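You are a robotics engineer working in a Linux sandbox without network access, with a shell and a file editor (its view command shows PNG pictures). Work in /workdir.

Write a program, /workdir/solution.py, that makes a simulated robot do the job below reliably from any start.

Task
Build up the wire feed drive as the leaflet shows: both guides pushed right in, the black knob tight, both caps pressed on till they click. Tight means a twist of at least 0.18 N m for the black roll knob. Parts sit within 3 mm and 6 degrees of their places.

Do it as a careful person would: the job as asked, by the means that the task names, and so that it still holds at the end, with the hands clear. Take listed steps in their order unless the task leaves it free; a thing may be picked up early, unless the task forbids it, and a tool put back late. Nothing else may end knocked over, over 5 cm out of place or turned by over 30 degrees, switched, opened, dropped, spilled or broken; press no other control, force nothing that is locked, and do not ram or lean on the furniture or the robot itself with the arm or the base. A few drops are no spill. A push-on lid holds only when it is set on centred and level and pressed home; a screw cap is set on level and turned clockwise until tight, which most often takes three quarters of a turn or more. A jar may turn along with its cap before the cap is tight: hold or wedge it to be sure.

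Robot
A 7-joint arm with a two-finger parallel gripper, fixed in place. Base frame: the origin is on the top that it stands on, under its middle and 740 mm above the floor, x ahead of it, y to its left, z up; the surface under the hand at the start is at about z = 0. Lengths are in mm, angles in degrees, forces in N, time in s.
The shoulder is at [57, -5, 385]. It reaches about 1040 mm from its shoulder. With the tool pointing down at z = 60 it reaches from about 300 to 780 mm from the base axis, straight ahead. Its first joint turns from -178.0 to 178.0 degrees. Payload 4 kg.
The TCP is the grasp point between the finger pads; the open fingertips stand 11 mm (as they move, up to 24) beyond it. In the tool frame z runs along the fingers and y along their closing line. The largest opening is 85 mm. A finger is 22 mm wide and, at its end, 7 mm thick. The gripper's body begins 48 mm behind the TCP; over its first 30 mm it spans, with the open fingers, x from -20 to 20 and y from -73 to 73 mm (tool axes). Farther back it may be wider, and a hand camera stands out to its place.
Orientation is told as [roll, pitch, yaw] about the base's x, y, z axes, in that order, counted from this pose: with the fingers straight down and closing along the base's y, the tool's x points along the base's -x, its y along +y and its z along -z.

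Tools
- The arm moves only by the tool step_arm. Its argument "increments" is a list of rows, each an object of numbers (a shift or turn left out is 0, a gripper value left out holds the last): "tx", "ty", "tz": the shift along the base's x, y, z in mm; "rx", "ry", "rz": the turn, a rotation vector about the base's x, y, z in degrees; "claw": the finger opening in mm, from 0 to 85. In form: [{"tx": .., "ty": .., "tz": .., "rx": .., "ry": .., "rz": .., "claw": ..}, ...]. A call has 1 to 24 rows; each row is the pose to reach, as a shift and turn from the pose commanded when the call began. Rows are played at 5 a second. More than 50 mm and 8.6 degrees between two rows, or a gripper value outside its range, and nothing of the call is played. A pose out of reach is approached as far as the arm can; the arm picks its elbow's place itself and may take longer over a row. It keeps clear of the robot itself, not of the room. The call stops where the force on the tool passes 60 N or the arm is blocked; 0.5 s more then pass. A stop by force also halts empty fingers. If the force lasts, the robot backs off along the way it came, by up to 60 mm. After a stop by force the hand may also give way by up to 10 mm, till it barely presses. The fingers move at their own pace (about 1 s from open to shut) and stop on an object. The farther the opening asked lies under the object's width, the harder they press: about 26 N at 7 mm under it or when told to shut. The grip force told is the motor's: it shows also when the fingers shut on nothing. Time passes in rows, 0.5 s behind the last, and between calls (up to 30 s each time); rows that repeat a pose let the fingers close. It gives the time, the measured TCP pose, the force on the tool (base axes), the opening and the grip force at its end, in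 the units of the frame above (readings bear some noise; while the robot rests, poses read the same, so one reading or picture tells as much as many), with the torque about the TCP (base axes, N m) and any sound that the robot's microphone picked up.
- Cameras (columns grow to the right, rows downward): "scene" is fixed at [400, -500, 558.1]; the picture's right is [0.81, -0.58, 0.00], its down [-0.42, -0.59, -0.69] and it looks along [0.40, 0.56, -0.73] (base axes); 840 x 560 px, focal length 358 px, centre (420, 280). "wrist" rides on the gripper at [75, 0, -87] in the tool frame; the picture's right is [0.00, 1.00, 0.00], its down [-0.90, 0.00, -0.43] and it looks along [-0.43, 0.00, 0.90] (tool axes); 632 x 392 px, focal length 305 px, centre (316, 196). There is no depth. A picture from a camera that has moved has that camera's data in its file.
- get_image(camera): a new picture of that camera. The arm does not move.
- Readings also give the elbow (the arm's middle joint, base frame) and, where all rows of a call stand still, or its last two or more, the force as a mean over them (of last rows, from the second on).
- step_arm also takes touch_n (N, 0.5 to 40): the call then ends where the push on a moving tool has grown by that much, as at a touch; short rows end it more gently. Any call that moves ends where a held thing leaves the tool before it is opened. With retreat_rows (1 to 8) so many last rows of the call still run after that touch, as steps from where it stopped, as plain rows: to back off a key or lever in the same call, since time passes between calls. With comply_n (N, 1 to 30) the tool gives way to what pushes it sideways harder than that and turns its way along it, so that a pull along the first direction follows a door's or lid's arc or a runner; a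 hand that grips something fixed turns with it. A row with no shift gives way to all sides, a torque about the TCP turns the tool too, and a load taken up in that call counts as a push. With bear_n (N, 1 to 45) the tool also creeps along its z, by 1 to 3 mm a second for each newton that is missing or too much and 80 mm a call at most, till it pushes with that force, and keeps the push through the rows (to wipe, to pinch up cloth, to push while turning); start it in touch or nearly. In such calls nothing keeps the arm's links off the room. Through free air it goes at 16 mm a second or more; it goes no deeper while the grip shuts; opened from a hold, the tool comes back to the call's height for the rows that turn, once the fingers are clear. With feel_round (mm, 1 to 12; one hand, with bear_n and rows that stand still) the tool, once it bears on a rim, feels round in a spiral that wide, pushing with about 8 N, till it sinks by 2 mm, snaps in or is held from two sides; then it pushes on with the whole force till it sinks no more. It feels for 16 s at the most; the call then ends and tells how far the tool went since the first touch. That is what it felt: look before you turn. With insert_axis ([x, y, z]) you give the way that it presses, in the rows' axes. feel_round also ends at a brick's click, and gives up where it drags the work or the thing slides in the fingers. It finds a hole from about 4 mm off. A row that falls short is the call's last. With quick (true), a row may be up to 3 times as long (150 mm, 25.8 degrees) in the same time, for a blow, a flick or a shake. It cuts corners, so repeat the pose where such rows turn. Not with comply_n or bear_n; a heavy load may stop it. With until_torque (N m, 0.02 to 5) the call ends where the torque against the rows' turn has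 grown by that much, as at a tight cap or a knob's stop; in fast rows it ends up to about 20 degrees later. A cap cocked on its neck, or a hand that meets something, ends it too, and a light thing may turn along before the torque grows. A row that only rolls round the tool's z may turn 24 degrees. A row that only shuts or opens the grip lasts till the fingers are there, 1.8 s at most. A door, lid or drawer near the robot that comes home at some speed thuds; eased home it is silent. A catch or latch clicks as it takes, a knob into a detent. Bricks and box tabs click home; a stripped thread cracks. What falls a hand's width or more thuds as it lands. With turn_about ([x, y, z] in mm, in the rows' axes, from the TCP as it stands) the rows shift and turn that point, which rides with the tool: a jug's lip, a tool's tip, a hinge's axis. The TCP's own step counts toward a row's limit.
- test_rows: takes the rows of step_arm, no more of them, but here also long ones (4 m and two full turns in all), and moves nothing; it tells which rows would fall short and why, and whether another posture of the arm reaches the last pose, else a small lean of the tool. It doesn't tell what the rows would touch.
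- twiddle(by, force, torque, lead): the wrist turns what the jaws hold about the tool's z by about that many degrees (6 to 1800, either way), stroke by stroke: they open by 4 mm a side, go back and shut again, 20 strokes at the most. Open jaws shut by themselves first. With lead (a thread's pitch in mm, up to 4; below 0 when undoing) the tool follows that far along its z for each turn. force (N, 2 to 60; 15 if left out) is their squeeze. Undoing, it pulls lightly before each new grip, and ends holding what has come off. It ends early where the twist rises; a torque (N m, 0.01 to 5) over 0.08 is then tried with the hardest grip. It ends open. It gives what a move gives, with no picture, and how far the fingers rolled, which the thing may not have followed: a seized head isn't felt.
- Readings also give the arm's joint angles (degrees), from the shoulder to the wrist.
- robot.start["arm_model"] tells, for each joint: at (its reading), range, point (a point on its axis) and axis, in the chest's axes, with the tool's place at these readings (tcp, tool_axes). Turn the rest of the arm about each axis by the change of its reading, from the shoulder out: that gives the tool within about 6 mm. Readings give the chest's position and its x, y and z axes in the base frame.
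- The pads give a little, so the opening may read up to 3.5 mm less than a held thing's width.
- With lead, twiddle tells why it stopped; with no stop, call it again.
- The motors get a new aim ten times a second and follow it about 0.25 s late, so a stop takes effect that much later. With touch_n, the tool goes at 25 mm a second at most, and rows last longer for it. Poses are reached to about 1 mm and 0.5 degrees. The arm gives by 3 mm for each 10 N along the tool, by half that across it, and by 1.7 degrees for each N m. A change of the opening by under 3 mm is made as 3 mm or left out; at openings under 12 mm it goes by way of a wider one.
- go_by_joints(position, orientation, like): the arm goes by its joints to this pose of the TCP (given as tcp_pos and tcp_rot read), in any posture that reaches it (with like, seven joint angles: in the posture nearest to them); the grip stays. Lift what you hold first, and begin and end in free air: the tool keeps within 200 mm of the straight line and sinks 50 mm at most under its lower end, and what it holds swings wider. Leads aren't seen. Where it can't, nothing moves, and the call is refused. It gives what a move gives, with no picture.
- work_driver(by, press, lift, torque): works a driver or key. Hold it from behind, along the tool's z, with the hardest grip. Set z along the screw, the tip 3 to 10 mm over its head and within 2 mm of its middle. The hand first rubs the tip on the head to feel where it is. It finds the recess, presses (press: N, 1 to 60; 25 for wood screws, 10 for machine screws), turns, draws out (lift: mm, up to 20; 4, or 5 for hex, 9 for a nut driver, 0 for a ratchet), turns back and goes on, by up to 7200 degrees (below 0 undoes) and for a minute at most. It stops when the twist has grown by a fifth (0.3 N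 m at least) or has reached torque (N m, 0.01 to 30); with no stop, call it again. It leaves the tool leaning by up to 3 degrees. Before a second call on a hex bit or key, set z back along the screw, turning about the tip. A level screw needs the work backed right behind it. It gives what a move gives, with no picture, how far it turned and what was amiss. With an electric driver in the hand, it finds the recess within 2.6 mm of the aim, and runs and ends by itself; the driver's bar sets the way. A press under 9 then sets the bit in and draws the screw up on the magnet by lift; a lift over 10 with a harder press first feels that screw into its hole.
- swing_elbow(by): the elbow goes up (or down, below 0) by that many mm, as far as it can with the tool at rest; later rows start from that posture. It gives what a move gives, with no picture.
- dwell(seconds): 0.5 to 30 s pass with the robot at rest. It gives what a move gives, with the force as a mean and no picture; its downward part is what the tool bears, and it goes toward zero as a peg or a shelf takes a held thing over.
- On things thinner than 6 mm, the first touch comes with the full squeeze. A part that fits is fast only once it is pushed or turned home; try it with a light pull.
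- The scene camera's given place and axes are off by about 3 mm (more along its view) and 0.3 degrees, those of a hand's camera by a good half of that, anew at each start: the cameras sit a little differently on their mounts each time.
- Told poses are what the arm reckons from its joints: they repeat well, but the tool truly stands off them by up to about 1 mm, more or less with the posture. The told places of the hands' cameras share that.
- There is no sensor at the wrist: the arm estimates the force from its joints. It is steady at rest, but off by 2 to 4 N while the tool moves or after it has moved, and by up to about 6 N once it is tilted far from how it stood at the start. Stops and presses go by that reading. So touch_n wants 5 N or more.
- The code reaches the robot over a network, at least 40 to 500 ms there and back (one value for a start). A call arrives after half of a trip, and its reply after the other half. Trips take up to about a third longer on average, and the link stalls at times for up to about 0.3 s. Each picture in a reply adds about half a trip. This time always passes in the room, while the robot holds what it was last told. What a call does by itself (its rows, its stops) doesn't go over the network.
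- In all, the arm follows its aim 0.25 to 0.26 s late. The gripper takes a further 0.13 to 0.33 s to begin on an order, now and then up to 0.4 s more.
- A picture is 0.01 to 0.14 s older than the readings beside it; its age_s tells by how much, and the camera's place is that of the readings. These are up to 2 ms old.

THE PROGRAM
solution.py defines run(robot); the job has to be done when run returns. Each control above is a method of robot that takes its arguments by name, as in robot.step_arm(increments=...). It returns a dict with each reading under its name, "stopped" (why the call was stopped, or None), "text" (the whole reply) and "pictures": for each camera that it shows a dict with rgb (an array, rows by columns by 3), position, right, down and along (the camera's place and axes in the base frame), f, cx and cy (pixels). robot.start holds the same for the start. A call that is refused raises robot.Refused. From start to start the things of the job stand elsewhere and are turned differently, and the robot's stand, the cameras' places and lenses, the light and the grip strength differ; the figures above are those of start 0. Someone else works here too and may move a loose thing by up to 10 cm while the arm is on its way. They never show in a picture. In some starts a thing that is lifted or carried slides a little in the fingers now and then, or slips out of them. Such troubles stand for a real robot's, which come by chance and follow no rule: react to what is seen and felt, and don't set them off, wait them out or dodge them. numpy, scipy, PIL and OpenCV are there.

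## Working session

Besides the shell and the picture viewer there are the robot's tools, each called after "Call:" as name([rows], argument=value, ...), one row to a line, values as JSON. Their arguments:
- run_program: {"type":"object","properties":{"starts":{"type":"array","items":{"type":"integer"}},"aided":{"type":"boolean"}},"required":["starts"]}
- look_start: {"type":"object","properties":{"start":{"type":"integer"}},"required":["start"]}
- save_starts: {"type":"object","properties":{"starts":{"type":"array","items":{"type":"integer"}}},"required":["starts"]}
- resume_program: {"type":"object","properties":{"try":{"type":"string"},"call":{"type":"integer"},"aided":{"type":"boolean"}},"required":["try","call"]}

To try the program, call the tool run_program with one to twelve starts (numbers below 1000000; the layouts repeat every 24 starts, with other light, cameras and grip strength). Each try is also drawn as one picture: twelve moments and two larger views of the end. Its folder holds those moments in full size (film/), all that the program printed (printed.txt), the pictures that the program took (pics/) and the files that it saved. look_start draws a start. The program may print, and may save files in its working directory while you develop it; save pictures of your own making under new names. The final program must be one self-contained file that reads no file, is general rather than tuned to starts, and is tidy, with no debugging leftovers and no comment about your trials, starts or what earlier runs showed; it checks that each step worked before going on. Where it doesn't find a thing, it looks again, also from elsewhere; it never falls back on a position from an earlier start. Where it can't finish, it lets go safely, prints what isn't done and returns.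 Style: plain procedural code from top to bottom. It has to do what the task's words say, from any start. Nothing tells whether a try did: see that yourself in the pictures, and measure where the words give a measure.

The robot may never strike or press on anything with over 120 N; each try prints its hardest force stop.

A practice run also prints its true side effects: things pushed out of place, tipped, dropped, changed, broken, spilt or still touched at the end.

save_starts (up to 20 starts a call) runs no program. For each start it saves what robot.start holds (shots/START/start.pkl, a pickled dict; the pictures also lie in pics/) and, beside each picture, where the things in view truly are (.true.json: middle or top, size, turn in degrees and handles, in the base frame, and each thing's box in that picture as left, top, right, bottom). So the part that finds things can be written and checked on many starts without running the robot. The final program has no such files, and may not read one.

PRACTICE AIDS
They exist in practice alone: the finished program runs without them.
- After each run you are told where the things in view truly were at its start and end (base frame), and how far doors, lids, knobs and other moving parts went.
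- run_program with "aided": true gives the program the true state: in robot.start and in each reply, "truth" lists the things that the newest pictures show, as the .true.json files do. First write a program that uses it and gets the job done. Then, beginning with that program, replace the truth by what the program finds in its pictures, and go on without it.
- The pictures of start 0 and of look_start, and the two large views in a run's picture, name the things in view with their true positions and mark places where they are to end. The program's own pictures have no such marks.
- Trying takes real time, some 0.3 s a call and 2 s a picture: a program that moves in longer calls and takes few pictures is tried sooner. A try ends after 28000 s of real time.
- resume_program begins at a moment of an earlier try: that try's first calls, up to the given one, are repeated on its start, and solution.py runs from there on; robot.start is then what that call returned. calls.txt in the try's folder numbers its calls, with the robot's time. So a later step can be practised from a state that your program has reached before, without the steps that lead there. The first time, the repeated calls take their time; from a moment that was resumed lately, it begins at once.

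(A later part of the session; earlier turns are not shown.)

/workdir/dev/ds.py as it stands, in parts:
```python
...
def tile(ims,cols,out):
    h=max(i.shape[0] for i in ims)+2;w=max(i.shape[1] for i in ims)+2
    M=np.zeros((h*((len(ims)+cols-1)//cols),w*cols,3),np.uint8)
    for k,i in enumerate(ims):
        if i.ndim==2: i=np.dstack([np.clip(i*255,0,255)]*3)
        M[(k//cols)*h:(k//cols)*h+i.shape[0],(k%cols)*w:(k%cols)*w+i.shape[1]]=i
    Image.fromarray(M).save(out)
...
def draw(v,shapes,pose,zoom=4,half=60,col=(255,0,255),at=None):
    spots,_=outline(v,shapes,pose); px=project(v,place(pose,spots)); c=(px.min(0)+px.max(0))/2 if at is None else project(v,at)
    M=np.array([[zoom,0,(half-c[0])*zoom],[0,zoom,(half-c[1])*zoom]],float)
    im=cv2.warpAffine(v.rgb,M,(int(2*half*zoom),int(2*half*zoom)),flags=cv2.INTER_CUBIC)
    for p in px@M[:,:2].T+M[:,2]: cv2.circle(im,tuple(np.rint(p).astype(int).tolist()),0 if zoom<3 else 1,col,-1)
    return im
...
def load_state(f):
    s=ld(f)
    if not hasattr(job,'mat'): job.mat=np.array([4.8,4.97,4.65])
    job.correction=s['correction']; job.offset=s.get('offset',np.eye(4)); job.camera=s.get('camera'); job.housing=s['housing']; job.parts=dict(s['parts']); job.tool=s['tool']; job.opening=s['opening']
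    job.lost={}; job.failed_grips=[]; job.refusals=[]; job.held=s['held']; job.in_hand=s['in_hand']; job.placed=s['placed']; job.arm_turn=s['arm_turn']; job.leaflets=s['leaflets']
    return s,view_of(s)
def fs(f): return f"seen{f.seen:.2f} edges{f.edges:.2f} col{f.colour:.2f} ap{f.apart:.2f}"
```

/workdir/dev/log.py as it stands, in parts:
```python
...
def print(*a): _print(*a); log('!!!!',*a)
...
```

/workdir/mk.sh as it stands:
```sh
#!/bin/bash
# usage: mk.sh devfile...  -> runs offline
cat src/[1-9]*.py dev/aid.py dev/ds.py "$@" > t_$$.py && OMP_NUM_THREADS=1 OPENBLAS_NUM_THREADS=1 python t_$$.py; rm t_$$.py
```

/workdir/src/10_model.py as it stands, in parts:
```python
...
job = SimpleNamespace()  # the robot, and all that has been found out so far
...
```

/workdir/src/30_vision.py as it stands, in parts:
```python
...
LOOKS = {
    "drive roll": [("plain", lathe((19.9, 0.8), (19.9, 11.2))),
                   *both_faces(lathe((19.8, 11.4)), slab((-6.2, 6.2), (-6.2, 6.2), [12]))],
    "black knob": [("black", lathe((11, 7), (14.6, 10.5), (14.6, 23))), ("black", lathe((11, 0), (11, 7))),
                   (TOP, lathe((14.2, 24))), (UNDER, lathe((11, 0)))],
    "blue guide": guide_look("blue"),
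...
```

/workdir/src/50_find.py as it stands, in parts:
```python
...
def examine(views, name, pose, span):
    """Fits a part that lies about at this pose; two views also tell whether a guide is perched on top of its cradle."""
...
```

Call:
run_program(starts=[91,92,93,94,95,96,97,98,99,100,101,102])

```text
start 91: the program ran to its end; ended at 836 s after 283 calls; force stops 0; side effects: none; picture: runs/044_start91/film.png
truly, at the start (base frame, mm): square-bored drive roll middle [39.0, 502.0, 6.0], turned -8.0 degrees; pressure arm middle [142.0, 501.0, 20.0], turned 101.0 degrees; pressure roller middle [195.0, 285.0, 6.0], turned -96.0 degrees; blue inlet guide middle [305.0, 213.0, 18.0], turned -180.0 degrees; brass outlet guide middle [245.0, 217.0, 18.0], turned 0.0 degrees; orange-knobbed tensioner middle [306.0, 692.0, 10.0], turned -58.0 degrees; black roll knob middle [103.0, 376.0, 12.0], turned -150.0 degrees; red pivot cap middle [198.0, 370.0, 8.0], turned 85.0 degrees; yellow axle cap middle [135.0, 317.0, 8.0], turned -65.0 degrees; feed drive leaflet middle [486.0, 343.0, 133.0], turned -80.0 degrees; light switch rocker middle [635.0, 500.0, 453.0], turned to 7.0 degrees (shut -7.0, open 7.0)
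truly, at the end (base frame, mm): square-bored drive roll middle [274.0, 420.0, 78.0], turned 90.0 degrees; pressure arm middle [319.0, 412.0, 82.0], turned -90.0 degrees; pressure roller middle [310.0, 420.0, 78.0], turned -95.0 degrees; blue inlet guide middle [295.0, 466.0, 78.0], turned -109.0 degrees; brass outlet guide middle [295.0, 374.0, 78.0], turned 180.0 degrees; orange-knobbed tensioner middle [317.0, 348.0, 94.0], turned -90.0 degrees; black roll knob middle [274.0, 420.0, 96.0], turned -91.0 degrees; red pivot cap middle [327.0, 475.0, 95.0], turned 70.0 degrees; yellow axle cap middle [311.0, 420.0, 93.0], turned -80.0 degrees; feed drive leaflet middle [486.0, 343.0, 133.0], turned -80.0 degrees; red tray middle [250.0, 30.0, 12.0], turned -90.0 degrees; light switch rocker middle [635.0, 500.0, 453.0], turned to 7.0 degrees (shut -7.0, open 7.0); cream swirl ring middle [155.0, -10.0, 8.0], turned -90.0 degrees
truly, parts that move: light switch rocker turns from -7 (shut) to 7 (open) degrees: 7 at the start, 7 to 7 on the way, 7 at the end
The wire feed drive is built up.

start 92: the program ran to its end; ended at 1105 s after 400 calls; force stops 0; side effects: none; picture: runs/044_start92/film.png
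truly, at the start (base frame, mm): square-bored drive roll middle [210.0, 410.0, 6.0], turned -91.0 degrees; pressure arm middle [138.0, 513.0, 20.0], turned -93.0 degrees; pressure roller middle [376.0, 347.0, 6.0], turned 83.0 degrees; blue inlet guide middle [305.0, 163.0, 18.0], turned -180.0 degrees; brass outlet guide middle [245.0, 167.0, 18.0], turned 0.0 degrees; orange-knobbed tensioner middle [283.0, 556.0, 10.0], turned 125.0 degrees; black roll knob middle [39.0, 430.0, 12.0], turned 59.0 degrees; red pivot cap middle [86.0, 351.0, 8.0], turned 45.0 degrees; yellow axle cap middle [149.0, 273.0, 8.0], turned -53.0 degrees; light switch rocker middle [635.0, 450.0, 453.0], turned to 7.0 degrees (shut -7.0, open 7.0); feed drive leaflet middle [514.0, 337.0, 133.0], turned -90.0 degrees
truly, at the end (base frame, mm): square-bored drive roll middle [275.0, 370.0, 78.0], turned 0.0 degrees; pressure arm middle [319.0, 361.0, 82.0], turned -90.0 degrees; pressure roller middle [311.0, 370.0, 78.0], turned -45.0 degrees; blue inlet guide middle [295.0, 416.0, 78.0], turned -8.0 degrees; brass outlet guide middle [295.0, 324.0, 78.0], turned -180.0 degrees; orange-knobbed tensioner middle [317.0, 298.0, 94.0], turned -90.0 degrees; black roll knob middle [274.0, 370.0, 96.0], turned 80.0 degrees; red pivot cap middle [327.0, 425.0, 95.0], turned 31.0 degrees; yellow axle cap middle [310.0, 370.0, 93.0], turned -68.0 degrees; feed drive leaflet middle [514.0, 337.0, 133.0], turned -90.0 degrees; red tray middle [250.0, -20.0, 12.0], turned -90.0 degrees; light switch rocker middle [635.0, 450.0, 453.0], turned to 7.0 degrees (shut -7.0, open 7.0); cream swirl ring middle [155.0, -60.0, 8.0], turned -90.0 degrees
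truly, parts that move: light switch rocker turns from -7 (shut) to 7 (open) degrees: 7 at the start, 7 to 7 on the way, 7 at the end
pressure roller: it slipped out of the fingers
pressure roller: it slipped out of the fingers
The wire feed drive is built up.

start 93: the program ran to its end; ended at 767 s after 327 calls; force stops 0; side effects: none; picture: runs/044_start93/film.png
truly, at the start (base frame, mm): square-bored drive roll middle [316.0, 757.0, 6.0], turned -104.0 degrees; pressure arm middle [248.0, 593.0, 20.0], turned -84.0 degrees; pressure roller middle [184.0, 651.0, 6.0], turned 166.0 degrees; blue inlet guide middle [355.0, 363.0, 18.0], turned -180.0 degrees; brass outlet guide middle [295.0, 367.0, 18.0], turned 0.0 degrees; orange-knobbed tensioner middle [158.0, 761.0, 10.0], turned -126.0 degrees; black roll knob middle [230.0, 452.0, 12.0], turned 127.0 degrees; red pivot cap middle [150.0, 532.0, 8.0], turned -12.0 degrees; yellow axle cap middle [208.0, 355.0, 8.0], turned 73.0 degrees; feed drive leaflet middle [514.0, 537.0, 133.0], turned -86.0 degrees; red tray middle [300.0, 180.0, 12.0], turned -90.0 degrees
truly, at the end (base frame, mm): square-bored drive roll middle [325.0, 570.0, 78.0], turned -90.0 degrees; pressure arm middle [370.0, 562.0, 82.0], turned -90.0 degrees; pressure roller middle [361.0, 571.0, 78.0], turned 151.0 degrees; blue inlet guide middle [345.0, 616.0, 78.0], turned -171.0 degrees; brass outlet guide middle [345.0, 524.0, 78.0], turned 180.0 degrees; orange-knobbed tensioner middle [367.0, 498.0, 94.0], turned -90.0 degrees; black roll knob middle [324.0, 570.0, 96.0], turned -130.0 degrees; red pivot cap middle [377.0, 625.0, 95.0], turned -12.0 degrees; yellow axle cap middle [361.0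, 570.0, 93.0], turned 73.0 degrees; feed drive leaflet middle [514.0, 537.0, 133.0], turned -86.0 degrees; red tray middle [300.0, 180.0, 12.0], turned -90.0 degrees; cream swirl ring middle [205.0, 140.0, 8.0], turned -90.0 degrees
The wire feed drive is built up.

start 94: the program ran to its end; ended at 767 s after 307 calls; force stops 0; side effects: none; picture: runs/044_start94/film.png
truly, at the start (base frame, mm): square-bored drive roll middle [518.0, -83.0, 6.0], turned -88.0 degrees; pressure arm middle [513.0, 362.0, 20.0], turned -99.0 degrees; pressure roller middle [675.0, 239.0, 6.0], turned -46.0 degrees; blue inlet guide middle [437.0, -65.0, 18.0], turned 135.0 degrees; brass outlet guide middle [397.0, -20.0, 18.0], turned -45.0 degrees; orange-knobbed tensioner middle [725.0, 309.0, 10.0], turned 1.0 degrees; black roll knob middle [595.0, 211.0, 12.0], turned 28.0 degrees; red pivot cap middle [523.0, 141.0, 8.0], turned -59.0 degrees; yellow axle cap middle [435.0, 208.0, 8.0], turned -110.0 degrees
truly, at the end (base frame, mm): square-bored drive roll middle [562.0, 103.0, 78.0], turned -135.0 degrees; pressure arm middle [587.0, 65.0, 82.0], turned -135.0 degrees; pressure roller middle [587.0, 77.0, 78.0], turned 46.0 degrees; blue inlet guide middle [609.0, 121.0, 78.0], turned -131.0 degrees; brass outlet guide middle [544.0, 56.0, 78.0], turned 135.0 degrees; orange-knobbed tensioner middle [541.0, 22.0, 94.0], turned -135.0 degrees; black roll knob middle [562.0, 103.0, 96.0], turned -138.0 degrees; red pivot cap middle [638.0, 105.0, 95.0], turned -28.0 degrees; yellow axle cap middle [587.0, 77.0, 93.0], turned -124.0 degrees; feed drive leaflet middle [738.0, -73.0, 133.0], turned -135.0 degrees; red tray middle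 [269.0, -156.0, 12.0], turned -135.0 degrees; light switch rocker middle [874.0, -96.0, 453.0], turned to 7.0 degrees (shut -7.0, open 7.0); cream swirl ring middle [173.0, -117.0, 8.0], turned -135.0 degrees
truly, parts that move: light switch rocker turns from -7 (shut) to 7 (open) degrees: 7 at the start, 7 to 7 on the way, 7 at the end
The wire feed drive is built up.

start 95: the program ran to its end; ended at 1475 s after 534 calls; force stops 0; side effects: none; picture: runs/044_start95/film.png
truly, at the start (base frame, mm): square-bored drive roll middle [445.0, 145.0, 6.0], turned -124.0 degrees; pressure arm middle [638.0, 250.0, 20.0], turned 180.0 degrees; pressure roller middle [364.0, 114.0, 6.0], turned 48.0 degrees; blue inlet guide middle [366.0, -65.0, 18.0], turned 135.0 degrees; brass outlet guide middle [327.0, -20.0, 18.0], turned -45.0 degrees; orange-knobbed tensioner middle [468.0, 343.0, 10.0], turned -9.0 degrees; black roll knob middle [504.0, 188.0, 12.0], turned 95.0 degrees; red pivot cap middle [394.0, 202.0, 8.0], turned -146.0 degrees; yellow axle cap middle [384.0, 20.0, 8.0], turned -65.0 degrees; torch leaflet middle [264.0, -434.0, 133.0], turned -135.0 degrees; feed drive leaflet middle [660.0, -43.0, 133.0], turned -138.0 degrees; red tray middle [198.0, -156.0, 12.0], turned -135.0 degrees; light switch rocker middle [803.0, -96.0, 453.0], turned to 7.0 degrees (shut -7.0, open 7.0)
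truly, at the end (base frame, mm): square-bored drive roll middle [491.0, 103.0, 78.0], turned -45.0 degrees; pressure arm middle [517.0, 65.0, 82.0], turned -135.0 degrees; pressure roller middle [516.0, 77.0, 78.0], turned 47.0 degrees; blue inlet guide middle [538.0, 121.0, 78.0], turned -112.0 degrees; brass outlet guide middle [473.0, 56.0, 78.0], turned 135.0 degrees; orange-knobbed tensioner middle [470.0, 22.0, 94.0], turned -135.0 degrees; black roll knob middle [491.0, 103.0, 96.0], turned 109.0 degrees; red pivot cap middle [567.0, 105.0, 95.0], turned -148.0 degrees; yellow axle cap middle [517.0, 77.0, 93.0], turned -118.0 degrees; feed drive leaflet middle [660.0, -43.0, 133.0], turned -138.0 degrees; red tray middle [198.0, -156.0, 12.0], turned -135.0 degrees; light switch rocker middle [803.0, -96.0, 453.0], turned to 7.0 degrees (shut -7.0, open 7.0)
truly, parts that move: light switch rocker turns from -7 (shut) to 7 (open) degrees: 7 at the start, 7 to 7 on the way, 7 at the end
brass guide: it slipped out of the fingers
yellow cap: it has shifted in the fingers
tensioner: it slipped out of the fingers
tensioner: it slipped out of the fingers
tensioner: it slipped out of the fingers
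tensioner: it slipped out of the fingers
The wire feed drive is built up.

start 96: the program ran to its end; ended at 796 s after 316 calls; force stops 0; side effects: none; picture: runs/044_start96/film.png
truly, at the start (base frame, mm): square-bored drive roll middle [493.0, -171.0, 6.0], turned 29.0 degrees; pressure arm middle [788.0, -243.0, 20.0], turned -138.0 degrees; pressure roller middle [669.0, -256.0, 6.0], turned -135.0 degrees; blue inlet guide middle [313.0, -305.0, 18.0], turned 90.0 degrees; brass outlet guide middle [317.0, -245.0, 18.0], turned -90.0 degrees; orange-knobbed tensioner middle [601.0, -21.0, 10.0], turned -85.0 degrees; black roll knob middle [448.0, -49.0, 12.0], turned 57.0 degrees; red pivot cap middle [293.0, -161.0, 8.0], turned 146.0 degrees; yellow axle cap middle [359.0, -177.0, 8.0], turned -61.0 degrees
truly, at the end (base frame, mm): square-bored drive roll middle [520.0, -274.0, 78.0], turned -90.0 degrees; pressure arm middle [511.0, -320.0, 82.0], turned -179.0 degrees; pressure roller middle [520.0, -311.0, 78.0], turned -25.0 degrees; blue inlet guide middle [566.0, -295.0, 78.0], turned 167.0 degrees; brass outlet guide middle [474.0, -295.0, 78.0], turned 90.0 degrees; orange-knobbed tensioner middle [448.0, -316.0, 94.0], turned -180.0 degrees; black roll knob middle [520.0, -275.0, 96.0], turned -9.0 degrees; red pivot cap middle [575.0, -327.0, 95.0], turned 161.0 degrees; yellow axle cap middle [520.0, -312.0, 93.0], turned -64.0 degrees; feed drive leaflet middle [605.0, -514.0, 133.0], turned 179.0 degrees; red tray middle [130.0, -250.0, 12.0], turned 180.0 degrees; light switch rocker middle [600.0, -636.0, 453.0], turned to 7.0 degrees (shut -7.0, open 7.0)
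truly, parts that move: light switch rocker turns from -7 (shut) to 7 (open) degrees: 7 at the start, 7 to 7 on the way, 7 at the end
drive roll: it slipped out of the fingers
The wire feed drive is built up.

start 97: the program ran to its end; ended at 1733 s after 438 calls; force stops 0; side effects: none; picture: runs/044_start97/film.png
truly, at the start (base frame, mm): square-bored drive roll middle [817.0, -197.0, 6.0], turned 43.0 degrees; pressure arm middle [611.0, -54.0, 20.0], turned -174.0 degrees; pressure roller middle [371.0, -156.0, 6.0], turned 84.0 degrees; blue inlet guide middle [313.0, -305.0, 18.0], turned 90.0 degrees; brass outlet guide middle [317.0, -245.0, 18.0], turned -90.0 degrees; orange-knobbed tensioner middle [797.0, -311.0, 10.0], turned -121.0 degrees; black roll knob middle [687.0, -257.0, 12.0], turned -48.0 degrees; red pivot cap middle [299.0, -167.0, 8.0], turned -169.0 degrees; yellow axle cap middle [442.0, -111.0, 8.0], turned 24.0 degrees
truly, at the end (base frame, mm): 
truly, parts that move: light switch rocker turns from -7 (shut) to 7 (open) degrees: 7 at the start, 7 to 7 on the way, 7 at the end
black knob: it slipped out of the fingers
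black knob: it slipped out of the fingers
black knob: it is nowhere to be seen
black knob: it is nowhere to be seen
black knob: it is nowhere to be seen
black knob: it is nowhere to be seen
black knob: it is nowhere to be seen
black knob: it is nowhere to be seen
Not done: black knob, blue guide, brass guide, pressure arm, red cap, pressure roller, yellow cap, tensioner.

start 98: the program ran to its end; ended at 787 s after 323 calls; force stops 0; side effects: none; picture: runs/044_start98/film.png
truly, at the start (base frame, mm): square-bored drive roll middle [180.0, 624.0, 6.0], turned -113.0 degrees; pressure arm middle [248.0, 456.0, 20.0], turned -82.0 degrees; pressure roller middle [208.0, 284.0, 6.0], turned 178.0 degrees; blue inlet guide middle [355.0, 213.0, 18.0], turned -180.0 degrees; brass outlet guide middle [295.0, 217.0, 18.0], turned 0.0 degrees; orange-knobbed tensioner middle [307.0, 670.0, 10.0], turned -171.0 degrees; black roll knob middle [114.0, 475.0, 12.0], turned -132.0 degrees; red pivot cap middle [177.0, 469.0, 8.0], turned -23.0 degrees; yellow axle cap middle [274.0, 305.0, 8.0], turned -47.0 degrees; red tray middle [300.0, 30.0, 12.0], turned -90.0 degrees; torch leaflet middle [544.0, -120.0, 133.0], turned -90.0 degrees; cream swirl ring middle [205.0, -10.0, 8.0], turned -90.0 degrees; feed drive leaflet middle [527.0, 460.0, 133.0], turned -93.0 degrees
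truly, at the end (base frame, mm): square-bored drive roll middle [324.0, 420.0, 78.0], turned 0.0 degrees; pressure arm middle [369.0, 412.0, 82.0], turned -90.0 degrees; pressure roller middle [361.0, 420.0, 78.0], turned 178.0 degrees; blue inlet guide middle [345.0, 466.0, 78.0], turned -102.0 degrees; brass outlet guide middle [345.0, 374.0, 78.0], turned 179.0 degrees; orange-knobbed tensioner middle [366.0, 348.0, 94.0], turned -90.0 degrees; black roll knob middle [324.0, 420.0, 96.0], turned -42.0 degrees; red pivot cap middle [377.0, 475.0, 95.0], turned -24.0 degrees; yellow axle cap middle [361.0, 420.0, 93.0], turned 73.0 degrees; feed drive leaflet middle [527.0, 460.0, 133.0], turned -93.0 degrees; red tray middle [300.0, 30.0, 12.0], turned -90.0 degrees; light switch rocker middle [685.0, 500.0, 453.0], turned to 7.0 degrees (shut -7.0, open 7.0); cream swirl ring middle [205.0, -10.0, 8.0], turned -90.0 degrees
truly, parts that move: light switch rocker turns from -7 (shut) to 7 (open) degrees: 7 at the start, 7 to 7 on the way, 7 at the end
drive roll: it slipped out of the fingers
The wire feed drive is built up.

start 99: the program ran to its end; ended at 782 s after 315 calls; force stops 0; side effects: none; picture: runs/044_start99/film.png
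truly, at the start (base frame, mm): square-bored drive roll middle [661.0, 426.0, 6.0], turned -55.0 degrees; pressure arm middle [763.0, 343.0, 20.0], turned 80.0 degrees; pressure roller middle [606.0, 322.0, 6.0], turned 98.0 degrees; blue inlet guide middle [437.0, 6.0, 18.0], turned 135.0 degrees; brass outlet guide middle [397.0, 51.0, 18.0], turned -45.0 degrees; orange-knobbed tensioner middle [534.0, 393.0, 10.0], turned 148.0 degrees; black roll knob middle [472.0, 215.0, 12.0], turned -101.0 degrees; red pivot cap middle [405.0, 230.0, 8.0], turned -114.0 degrees; yellow axle cap middle [372.0, 193.0, 8.0], turned 156.0 degrees; feed drive leaflet middle [712.0, -23.0, 133.0], turned -135.0 degrees; torch leaflet middle [335.0, -363.0, 133.0], turned -135.0 degrees; light switch rocker middle [874.0, -25.0, 453.0], turned to 7.0 degrees (shut -7.0, open 7.0); red tray middle [269.0, -85.0, 12.0], turned -135.0 degrees
truly, at the end (base frame, mm): square-bored drive roll middle [562.0, 174.0, 78.0], turned -135.0 degrees; pressure arm middle [588.0, 136.0, 82.0], turned -135.0 degrees; pressure roller middle [588.0, 148.0, 78.0], turned 98.0 degrees; blue inlet guide middle [609.0, 192.0, 78.0], turned -173.0 degrees; brass outlet guide middle [544.0, 127.0, 78.0], turned 135.0 degrees; orange-knobbed tensioner middle [540.0, 93.0, 94.0], turned -135.0 degrees; black roll knob middle [562.0, 173.0, 96.0], turned 89.0 degrees; red pivot cap middle [638.0, 175.0, 95.0], turned -144.0 degrees; yellow axle cap middle [588.0, 148.0, 93.0], turned 142.0 degrees; feed drive leaflet middle [712.0, -23.0, 133.0], turned -135.0 degrees; red tray middle [269.0, -85.0, 12.0], turned -135.0 degrees; light switch rocker middle [874.0, -25.0, 453.0], turned to 7.0 degrees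 (shut -7.0, open 7.0)
truly, parts that move: light switch rocker turns from -7 (shut) to 7 (open) degrees: 7 at the start, 7 to 7 on the way, 7 at the end
The wire feed drive is built up.

start 100: the program ran to its end; ended at 775 s after 299 calls; force stops 0; side effects: none; picture: runs/044_start100/film.png
truly, at the start (base frame, mm): square-bored drive roll middle [376.0, 514.0, 6.0], turned 107.0 degrees; pressure arm middle [183.0, 566.0, 20.0], turned 18.0 degrees; pressure roller middle [271.0, 486.0, 6.0], turned -33.0 degrees; blue inlet guide middle [355.0, 163.0, 18.0], turned -180.0 degrees; brass outlet guide middle [295.0, 167.0, 18.0], turned 0.0 degrees; orange-knobbed tensioner middle [385.0, 638.0, 10.0], turned 178.0 degrees; black roll knob middle [217.0, 401.0, 12.0], turned 121.0 degrees; red pivot cap middle [185.0, 307.0, 8.0], turned 128.0 degrees; yellow axle cap middle [247.0, 353.0, 8.0], turned 3.0 degrees; feed drive leaflet middle [530.0, 405.0, 133.0], turned -89.0 degrees; light switch rocker middle [685.0, 450.0, 453.0], turned to 7.0 degrees (shut -7.0, open 7.0)
truly, at the end (base frame, mm): square-bored drive roll middle [325.0, 370.0, 78.0], turned 91.0 degrees; pressure arm middle [369.0, 362.0, 82.0], turned -90.0 degrees; pressure roller middle [360.0, 370.0, 78.0], turned 163.0 degrees; blue inlet guide middle [345.0, 416.0, 78.0], turned -68.0 degrees; brass outlet guide middle [345.0, 324.0, 78.0], turned -180.0 degrees; orange-knobbed tensioner middle [367.0, 298.0, 94.0], turned -90.0 degrees; black roll knob middle [324.0, 370.0, 96.0], turned 68.0 degrees; red pivot cap middle [377.0, 425.0, 95.0], turned 98.0 degrees; yellow axle cap middle [360.0, 370.0, 93.0], turned 18.0 degrees; feed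 drive leaflet middle [530.0, 405.0, 133.0], turned -89.0 degrees; red tray middle [300.0, -20.0, 12.0], turned -90.0 degrees; light switch rocker middle [685.0, 450.0, 453.0], turned to 7.0 degrees (shut -7.0, open 7.0); cream swirl ring middle [205.0, -60.0, 8.0], turned -90.0 degrees
truly, parts that move: light switch rocker turns from -7 (shut) to 7 (open) degrees: 7 at the start, 7 to 7 on the way, 7 at the end
The wire feed drive is built up.

start 101: the program ran to its end; ended at 859 s after 296 calls; force stops 0; side effects: none; picture: runs/044_start101/film.png
truly, at the start (base frame, mm): square-bored drive roll middle [638.0, 37.0, 6.0], turned 114.0 degrees; pressure arm middle [531.0, 391.0, 20.0], turned -121.0 degrees; pressure roller middle [399.0, 156.0, 6.0], turned 177.0 degrees; blue inlet guide middle [366.0, -136.0, 18.0], turned 135.0 degrees; brass outlet guide middle [327.0, -91.0, 18.0], turned -45.0 degrees; orange-knobbed tensioner middle [653.0, 228.0, 10.0], turned 173.0 degrees; black roll knob middle [538.0, 169.0, 12.0], turned -131.0 degrees; red pivot cap middle [256.0, 55.0, 8.0], turned 52.0 degrees; yellow axle cap middle [351.0, 25.0, 8.0], turned -40.0 degrees; feed drive leaflet middle [717.0, -87.0, 133.0], turned -136.0 degrees; light switch rocker middle [803.0, -167.0, 453.0], turned to 7.0 degrees (shut -7.0, open 7.0)
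truly, at the end (base frame, mm): square-bored drive roll middle [491.0, 33.0, 78.0], turned -45.0 degrees; pressure arm middle [517.0, -5.0, 82.0], turned -135.0 degrees; pressure roller middle [517.0, 7.0, 78.0], turned 161.0 degrees; blue inlet guide middle [538.0, 50.0, 78.0], turned -149.0 degrees; brass outlet guide middle [473.0, -15.0, 78.0], turned 135.0 degrees; orange-knobbed tensioner middle [469.0, -49.0, 94.0], turned -135.0 degrees; black roll knob middle [491.0, 32.0, 96.0], turned -133.0 degrees; red pivot cap middle [567.0, 34.0, 95.0], turned -53.0 degrees; yellow axle cap middle [517.0, 7.0, 93.0], turned -39.0 degrees; feed drive leaflet middle [717.0, -87.0, 133.0], turned -136.0 degrees; red tray middle [198.0, -226.0, 12.0], turned -135.0 degrees; light switch rocker middle [803.0, -167.0, 453.0], turned to 7.0 degrees (shut -7.0, open 7.0)
truly, parts that move: light switch rocker turns from -7 (shut) to 7 (open) degrees: 7 at the start, 7 to 7 on the way, 7 at the end
The wire feed drive is built up.

start 102: the program ran to its end; ended at 844 s after 313 calls; force stops 0; side effects: none; picture: runs/044_start102/film.png
truly, at the start (base frame, mm): square-bored drive roll middle [664.0, 346.0, 6.0], turned -65.0 degrees; pressure arm middle [660.0, 545.0, 20.0], turned -45.0 degrees; pressure roller middle [503.0, -77.0, 6.0], turned -74.0 degrees; blue inlet guide middle [437.0, 6.0, 18.0], turned 135.0 degrees; brass outlet guide middle [397.0, 51.0, 18.0], turned -45.0 degrees; orange-knobbed tensioner middle [463.0, 394.0, 10.0], turned 157.0 degrees; black roll knob middle [599.0, 373.0, 12.0], turned -104.0 degrees; red pivot cap middle [488.0, 271.0, 8.0], turned 172.0 degrees; yellow axle cap middle [381.0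, 101.0, 8.0], turned 71.0 degrees; feed drive leaflet middle [757.0, 69.0, 133.0], turned -138.0 degrees
truly, at the end (base frame, mm): square-bored drive roll middle [561.0, 174.0, 78.0], turned -136.0 degrees; pressure arm middle [587.0, 136.0, 82.0], turned -135.0 degrees; pressure roller middle [587.0, 148.0, 78.0], turned -29.0 degrees; blue inlet guide middle [609.0, 192.0, 78.0], turned -118.0 degrees; brass outlet guide middle [544.0, 126.0, 78.0], turned 135.0 degrees; orange-knobbed tensioner middle [540.0, 93.0, 94.0], turned -135.0 degrees; black roll knob middle [562.0, 173.0, 96.0], turned 141.0 degrees; red pivot cap middle [638.0, 175.0, 95.0], turned 172.0 degrees; yellow axle cap middle [587.0, 148.0, 93.0], turned 71.0 degrees; feed drive leaflet middle [757.0, 69.0, 133.0], turned -138.0 degrees; red tray middle [269.0, -85.0, 12.0], turned -135.0 degrees; cream swirl ring middle [173.0, -46.0, 8.0], turned -135.0 degrees
The wire feed drive is built up.
```

```bash
cd /workdir; awk '/MOUNT black knob/{c++} c>=1' runs/044_start97/log.txt | cut -c1-200 | sed -n 1,95p
```

```text
MOUNT black knob t127 cpu34
TAKE black knob 0.5 t127 cpu34
  grip tier=0 turn30 w30 tilt0 room21.6 open44 at [-167.4, -41.6, -0.3] slant0
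  look p016 t132.4 H[-167.7, -41.6, 87.4] F[0.4, -0.3, 0.5] w44.8  
  examine black knob seen1.00 edges0.67 col0.90 ap1.00 moved [0.6 4.5] -0 
    move {'touch_n': 8} to [-166.9, -37.1, 33.0] t136.5 H[-167.0, -37.1, 33.1] F[-0.2, -0.5, -0.2] w44.8  
PUT_ON_PIN black knob t140 cpu36
    swing [-15, 67, 0, 57, 0, 56, 45] t141.7 H[-167.5, -125.3, 68.7] F[0.9, -1.6, -0.5] w28.9  
    swing [-21, 51, 0, 98, 1, 31, 110] t145.8 H[0.7, -124.9, 67.5] F[0.4, -0.3, 0.8] w28.9  
    swing [-23, 52, 1, 95, -1, 32, 115] t146.9 H[0.6, -95.3, 67.6] F[0.0, 1.1, 0.6] w28.9  
    swing [-23, 43, 0, 94, 0, 44, 114] t148.3 H[-0.2, -95.6, 155.6] F[0.6, 0.2, -0.2] w28.9  
    swing FAILED from [-23, 43, 0, 94, 0, 44, 114] to [-31, 46, 0, 86, 0, 48, 121] [0.0, -20.7, 155.4] at [-32, 46, -1, 86, 0, 48, 121] [-0.2 -0.1  0.1] t149.8 H[0.1, -19.9, 155.5] F[0.7, 0.1, 0.6] w0
!!!! black knob: it slipped out of the fingers
STATE 3 t 149.8
MOUNT black knob t150 cpu37
SEARCH black knob t150 cpu37
  look p017 t160.9 H[204.9, -50.3, 102.8] F[1.5, 2.0, 0.5] w85.1  
  look p018 t185.0 H[199.6, 18.2, 99.6] F[1.1, -0.8, 1.6] w85.1  
  look p019 t203.9 H[4.9, -31.0, 160.3] F[0.2, 1.4, 1.2] w85.1  
  look p020 t207.4 H[-38.6, -2.7, 155.0] F[0.0, 0.4, 0.4] w85.1  
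  look p021 t224.1 H[0.5, -49.8, 158.8] F[1.0, 1.3, 0.1] w85.1  
  sightings black knob 1 [([-27.0, -162.3, 14.7], 90, 'seen1.00 edges0.64 col0.58 ap0.95'), ([-49.0, -155.2, 14.7], 90, 'seen1.00 edges0.67 col0.56 ap0.93')] 
  look p022 t227.1 H[-40.2, -187.5, 113.3] F[-0.5, 0.1, -0.5] w85.1  
  look p023 t230.8 H[-87.9, -174.4, 104.2] F[-0.3, 2.7, -1.5] w85.1  
  sightings black knob 2 [([-28.5, -163.7, 14.4], 90, 'seen1.00 edges0.64 col0.68 ap1.00'), ([-28.6, -164.0, 14.4], 90, 'seen1.00 edges0.63 col0.68 ap1.00'), ([-38.0, -161.0, 23.7], 180, 'seen1.00 edg
  FOUND black knob [-41.4, -159.6, 14.4] slant90 p023
TAKE black knob 0.2 t231 cpu64
  grip tier=2 turn90 w30 tilt0 room10.1 open44 at [-28.5, -163.7, 14.4] slant90
  look p024 t244.3 H[-45.1, -158.1, 84.9] F[0.3, 0.0, 0.6] w44.5  
  examine black knob seen1.00 edges0.63 col0.69 ap1.00 moved [-0.  0.] 0 
    move {'touch_n': 8} to [-44.8, -158.9, 29.7] t248.3 H[-44.8, -158.6, 29.5] F[-0.3, -0.2, 1.1] w44.5  
SET_DOWN t252 cpu65
    swing [-16, 54, -1, 92, 1, 34, 28] t255.1 H[-36.4, -159.2, 60.0] F[0.7, 1.0, -0.3] w29.3  
    move {'touch_n': 6} to [-36.7, -158.9, 24.5] t258.3 H[-36.6, -158.9, 29.7] F[-0.8, 0.7, 0.6] w29.3  stopped in row 13: TOUCH; the commanded pose now lies on the row's lin
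TAKE black knob 0.5 t261 cpu67
  grip tier=1 turn90 w30 tilt33 room10.3 open44 at [-20.0, -155.0, 14.4] slant90
  look p025 t267.8 H[-79.5, -169.2, 75.7] F[0.1, -0.4, 1.3] w43.3  
  examine black knob seen1.00 edges0.78 col0.89 ap1.00 moved [2.3 0. ] -0 
    move {'touch_n': 8} to [-51.0, -163.4, 29.6] t271.8 H[-50.9, -163.2, 30.1] F[-0.7, 0.4, 0.7] w43.3  
SET_DOWN t275 cpu68
    swing [-8, 75, 0, 43, 11, 94, 17] t277.2 H[-50.7, -163.4, 89.7] F[0.2, 0.6, 1.0] w29.3  
    swing [-26, 70, 0, 88, -61, 81, -74] t283.8 H[-12.6, -367.3, 136.6] F[-1.7, -0.3, 1.4] w29.3  
    swing [-44, 66, -2, 132, -134, 67, -163] t292.0 H[-4.6, -152.1, 89.3] F[-0.2, 0.3, 0.2] w29.3  
    swing [-44, 66, -2, 132, -134, 67, -163] t292.0 H[-4.6, -152.1, 89.3] F[-0.2, 0.3, 0.2] w29.3  
    swing [-44, 71, -2, 130, -134, 69, -161] t293.0 H[-5.1, -151.5, 61.7] F[-0.8, 0.3, 1.2] w29.3  
    move {'touch_n': 6} to [-4.6, -152.0, 26.4] t296.1 H[-4.8, -151.9, 33.5] F[-0.9, 0.4, 2.1] w29.3  stopped in row 12: TOUCH; the commanded pose now lies on the row's lin
TAKE black knob 0.5 t299 cpu69
  grip tier=0 turn270 w30 tilt0 room14.1 open44 at [-20.0, -155.0, -0.3] slant0
  look p026 t309.7 H[-19.9, -154.9, 87.8] F[-0.3, 1.9, 1.0] w43.3  
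  examine black knob seen1.00 edges0.74 col0.78 ap1.00 moved [-0.4 -2. ] -0 
    move {'touch_n': 8} to [-22.1, -155.0, 33.0] t313.7 H[-22.4, -154.9, 33.0] F[1.4, 1.1, 2.1] w43.3  
PUT_ON_PIN black knob t317 cpu71
    swing [-24, 53, -1, 93, 2, 34, 112] t331.4 H[-12.5, -94.3, 67.4] F[1.2, 0.6, 1.2] w28.9  
    swing [-23, 44, 0, 91, 0, 45, 113] t332.8 H[-12.5, -94.1, 156.2] F[-1.3, -0.7, 0.6] w29.6  
    swing FAILED from [-23, 44, 0, 91, 0, 45, 113] to [-31, 46, 0, 86, 0, 48, 121] [0.0, -20.2, 155.3] at [-23, 44, 0, 91, 0, 45, 113] [ 0.   0.  -0.2] t333.5 H[-12.5, -94.2, 155.7] F[-0.9, -1.0, 0.8]
!!!! black knob: it slipped out of the fingers
STATE 4 t 333.5
MOUNT black knob t334 cpu72
SEARCH black knob t334 cpu72
  look p027 t348.6 H[-12.6, -124.5, 159.0] F[0.8, 1.2, -1.3] w85.1  
  sightings black knob 1 [([73.7, -181.2, 24.0], 180, 'seen0.70 edges0.68 col0.79 ap1.00'), ([81.9, -187.6, 9.7], 62, 'seen0.72 edges0.57 col0.77 ap1.00'), ([71.2, -178.2, 0.0], 0, 'seen0.72 edges0.65
  look p028 t363.3 H[-11.8, -64.9, 198.4] F[0.3, -0.6, 0.7] w85.1  
  sightings black knob 1 [([72.2, -179.3, 24.0], 180, 'seen1.00 edges0.73 col0.81 ap1.00'), ([81.4, -170.2, 14.7], 90, 'seen1.00 edges0.56 col0.82 ap0.99'), ([69.6, -176.8, 24.0], 180, 'seen1.00 edges
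  look p029 t391.9 H[204.8, -50.0, 103.2] F[1.5, 0.7, -0.3] w85.1  
  look p030 t416.0 H[200.6, 18.0, 99.6] F[-0.2, 0.4, -0.4] w85.1  
  look p031 t435.1 H[4.7, -31.3, 161.0] F[0.6, 1.0, -1.2] w85.1  
  look p032 t438.6 H[-38.8, -3.2, 155.8] F[0.4, 0.5, -0.4] w85.1  
  look p033 t454.9 H[-129.6, 9.8, 218.6] F[0.8, 1.6, -1.0] w85.1  
  sightings black knob 1 [] 
  look p034 t460.0 H[129.8, 9.8, 218.6] F[1.1, -0.1, 0.0] w85.1  
  sightings black knob 1 [] 
  look p035 t463.1 H[129.6, -160.3, 218.6] F[1.1, -1.5, -0.7] w85.1  
  sightings black knob 1 [([73.8, -182.7, 24.0], 180, 'seen1.00 edges0.77 col0.85 ap1.00'), ([76.0, -180.7, 24.0], 180, 'seen1.00 edges0.70 col0.80 ap1.00'), ([88.1, -185.4, 14.7], 90, 'seen1.00 edges
  look p036 t468.0 H[-169.8, -159.8, 218.2] F[0.1, 0.8, -1.4] w85.1  
  sightings black knob 1 [([71.8, -179.4, 24.0], 180, 'seen1.00 edges0.82 col0.75 ap1.00'), ([79.7, -183.1, 9.7], 62, 'seen1.00 edges0.66 col0.75 ap1.00'), ([57.2, -172.1, 14.7], 90, 'seen1.00 edges0.
  look p037 t471.6 H[-170.3, -309.3, 218.9] F[1.8, 0.6, 1.0] w85.1  
  sightings black knob 1 [([70.5, -180.2, 24.0], 180, 'seen1.00 edges0.84 col0.80 ap1.00'), ([78.1, -176.5, 9.7], 62, 'seen1.00 edges0.67 col0.82 ap1.00'), ([57.3, -189.8, 14.7], 90, 'seen1.00 edges0.
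  look p038 t477.7 H[130.1, -310.1, 218.9] F[1.9, 0.4, -0.6] w85.1  
  sightings black knob 1 [([73.7, -182.3, 24.0], 180, 'seen1.00 edges0.72 col0.79 ap1.00'), ([75.6, -185.2, 24.0], 180, 'seen1.00 edges0.77 col0.70 ap1.00'), ([67.7, -193.6, 14.7], 90, 'seen1.00 edges
  look p039 t494.9 H[269.6, -10.4, 218.9] F[1.5, 0.5, 1.5] w85.1  
  sightings black knob 1 [([73.3, -180.1, 24.0], 180, 'seen1.00 edges0.82 col0.72 ap1.00'), ([67.3, -186.4, 9.7], 62, 'seen1.00 edges0.65 col0.73 ap1.00'), ([66.3, -187.4, 14.7], 90, 'seen1.00 edges0.
  look p040 t511.1 H[-0.6, -189.8, 219.0] F[-1.1, 0.2, 0.2] w85.1  
  sightings black knob 1 [([73.7, -181.3, 24.0], 180, 'seen1.00 edges0.78 col0.80 ap1.00'), ([70.9, -180.5, 24.0], 180, 'seen1.00 edges0.67 col0.75 ap1.00'), ([72.5, -167.7, 14.7], 90, 'seen1.00 edges
  look p041 t519.8 H[-280.2, -199.9, 218.6] F[0.9, 0.0, 2.4] w85.1  
  sightings black knob 1 [] 
  look p042 t523.6 H[-270.5, 50.1, 219.2] F[-0.7, -0.4, 0.4] w85.1  
  sightings black knob 1 [] 
  look p043 t532.7 H[-0.7, 40.3, 219.0] F[2.2, 0.0, 1.7] w85.1  
  sightings black knob 1 [] 
  look p044 t536.5 H[240.2, 80.3, 219.2] F[0.7, 0.0, -0.9] w85.1  
  sightings black knob 1 [] 
  look p045 t551.7 H[397.2, -624.7, 174.7] F[2.0, 0.6, -1.6] w85.1  
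  sightings black knob 1 [] 
  look p046 t566.6 H[283.0, -414.2, 172.5] F[0.3, -0.3, 0.3] w85.1  
  sightings black knob 1 [] 
```

View /workdir/runs/044_start97/film.png

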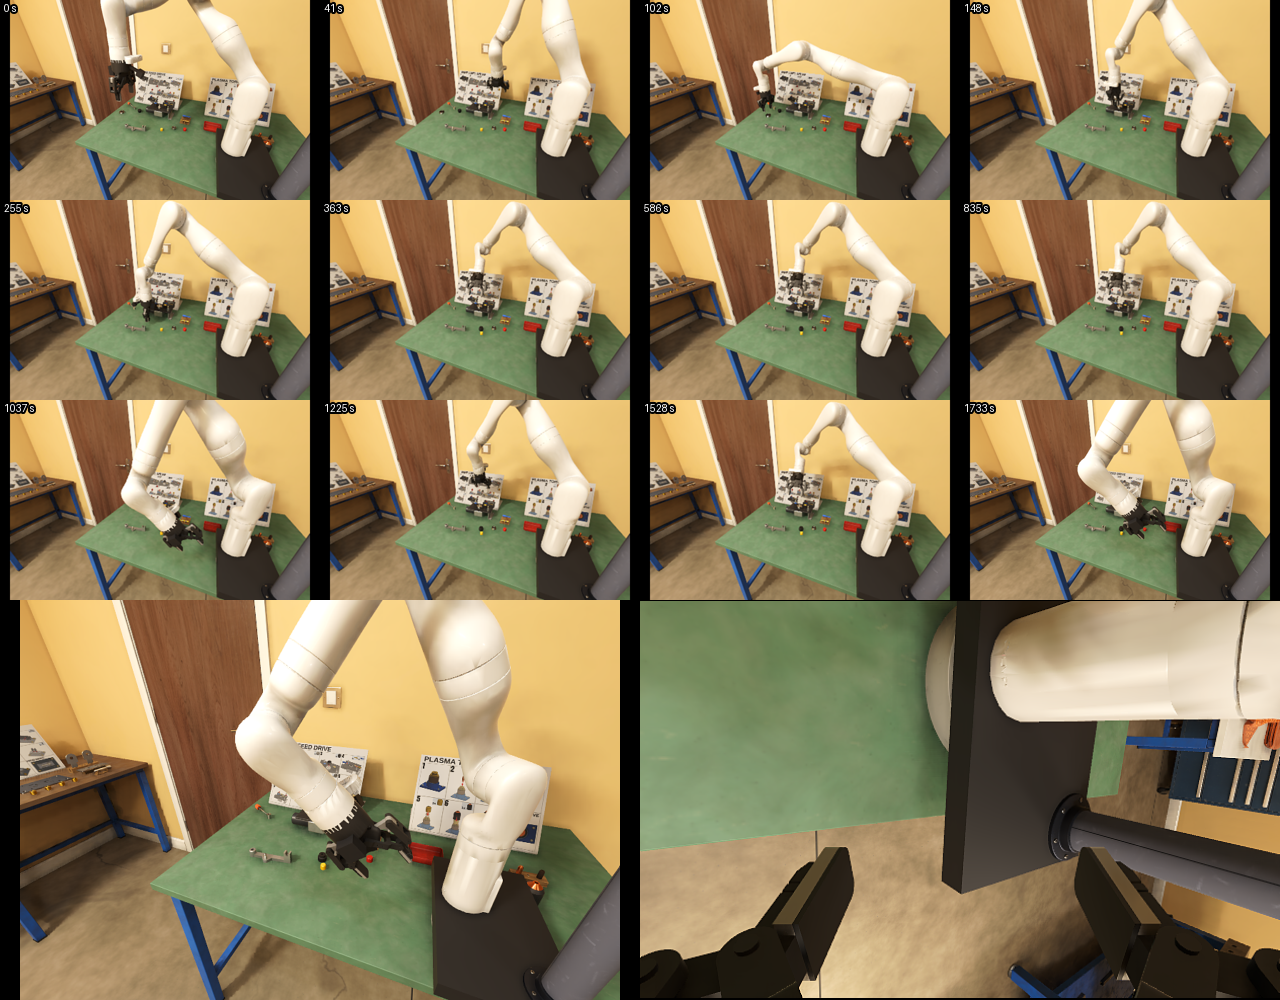

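```bash
cd /workdir; cat > dev/t38.py <<'E'
ims=[]
for k in (27,28,35,40):
    s,v=load_state(f'runs/044_start97/p{k:03d}.pkl')
    P=job.parts['yellow cap']; ims.append(draw(v,LOOKS['yellow cap'],P,zoom=3,half=60))
    print(k,fs(examine([v],'yellow cap',P,8)))
tile(ims,4,'/tmp/a.png')
E
./mk.sh dev/t38.py
```

```text
27 seen1.00 edges0.41 col0.00 ap1.00
28 seen1.00 edges0.42 col0.00 ap1.00
35 seen1.00 edges0.42 col0.00 ap1.00
40 seen1.00 edges0.44 col0.00 ap1.00
```

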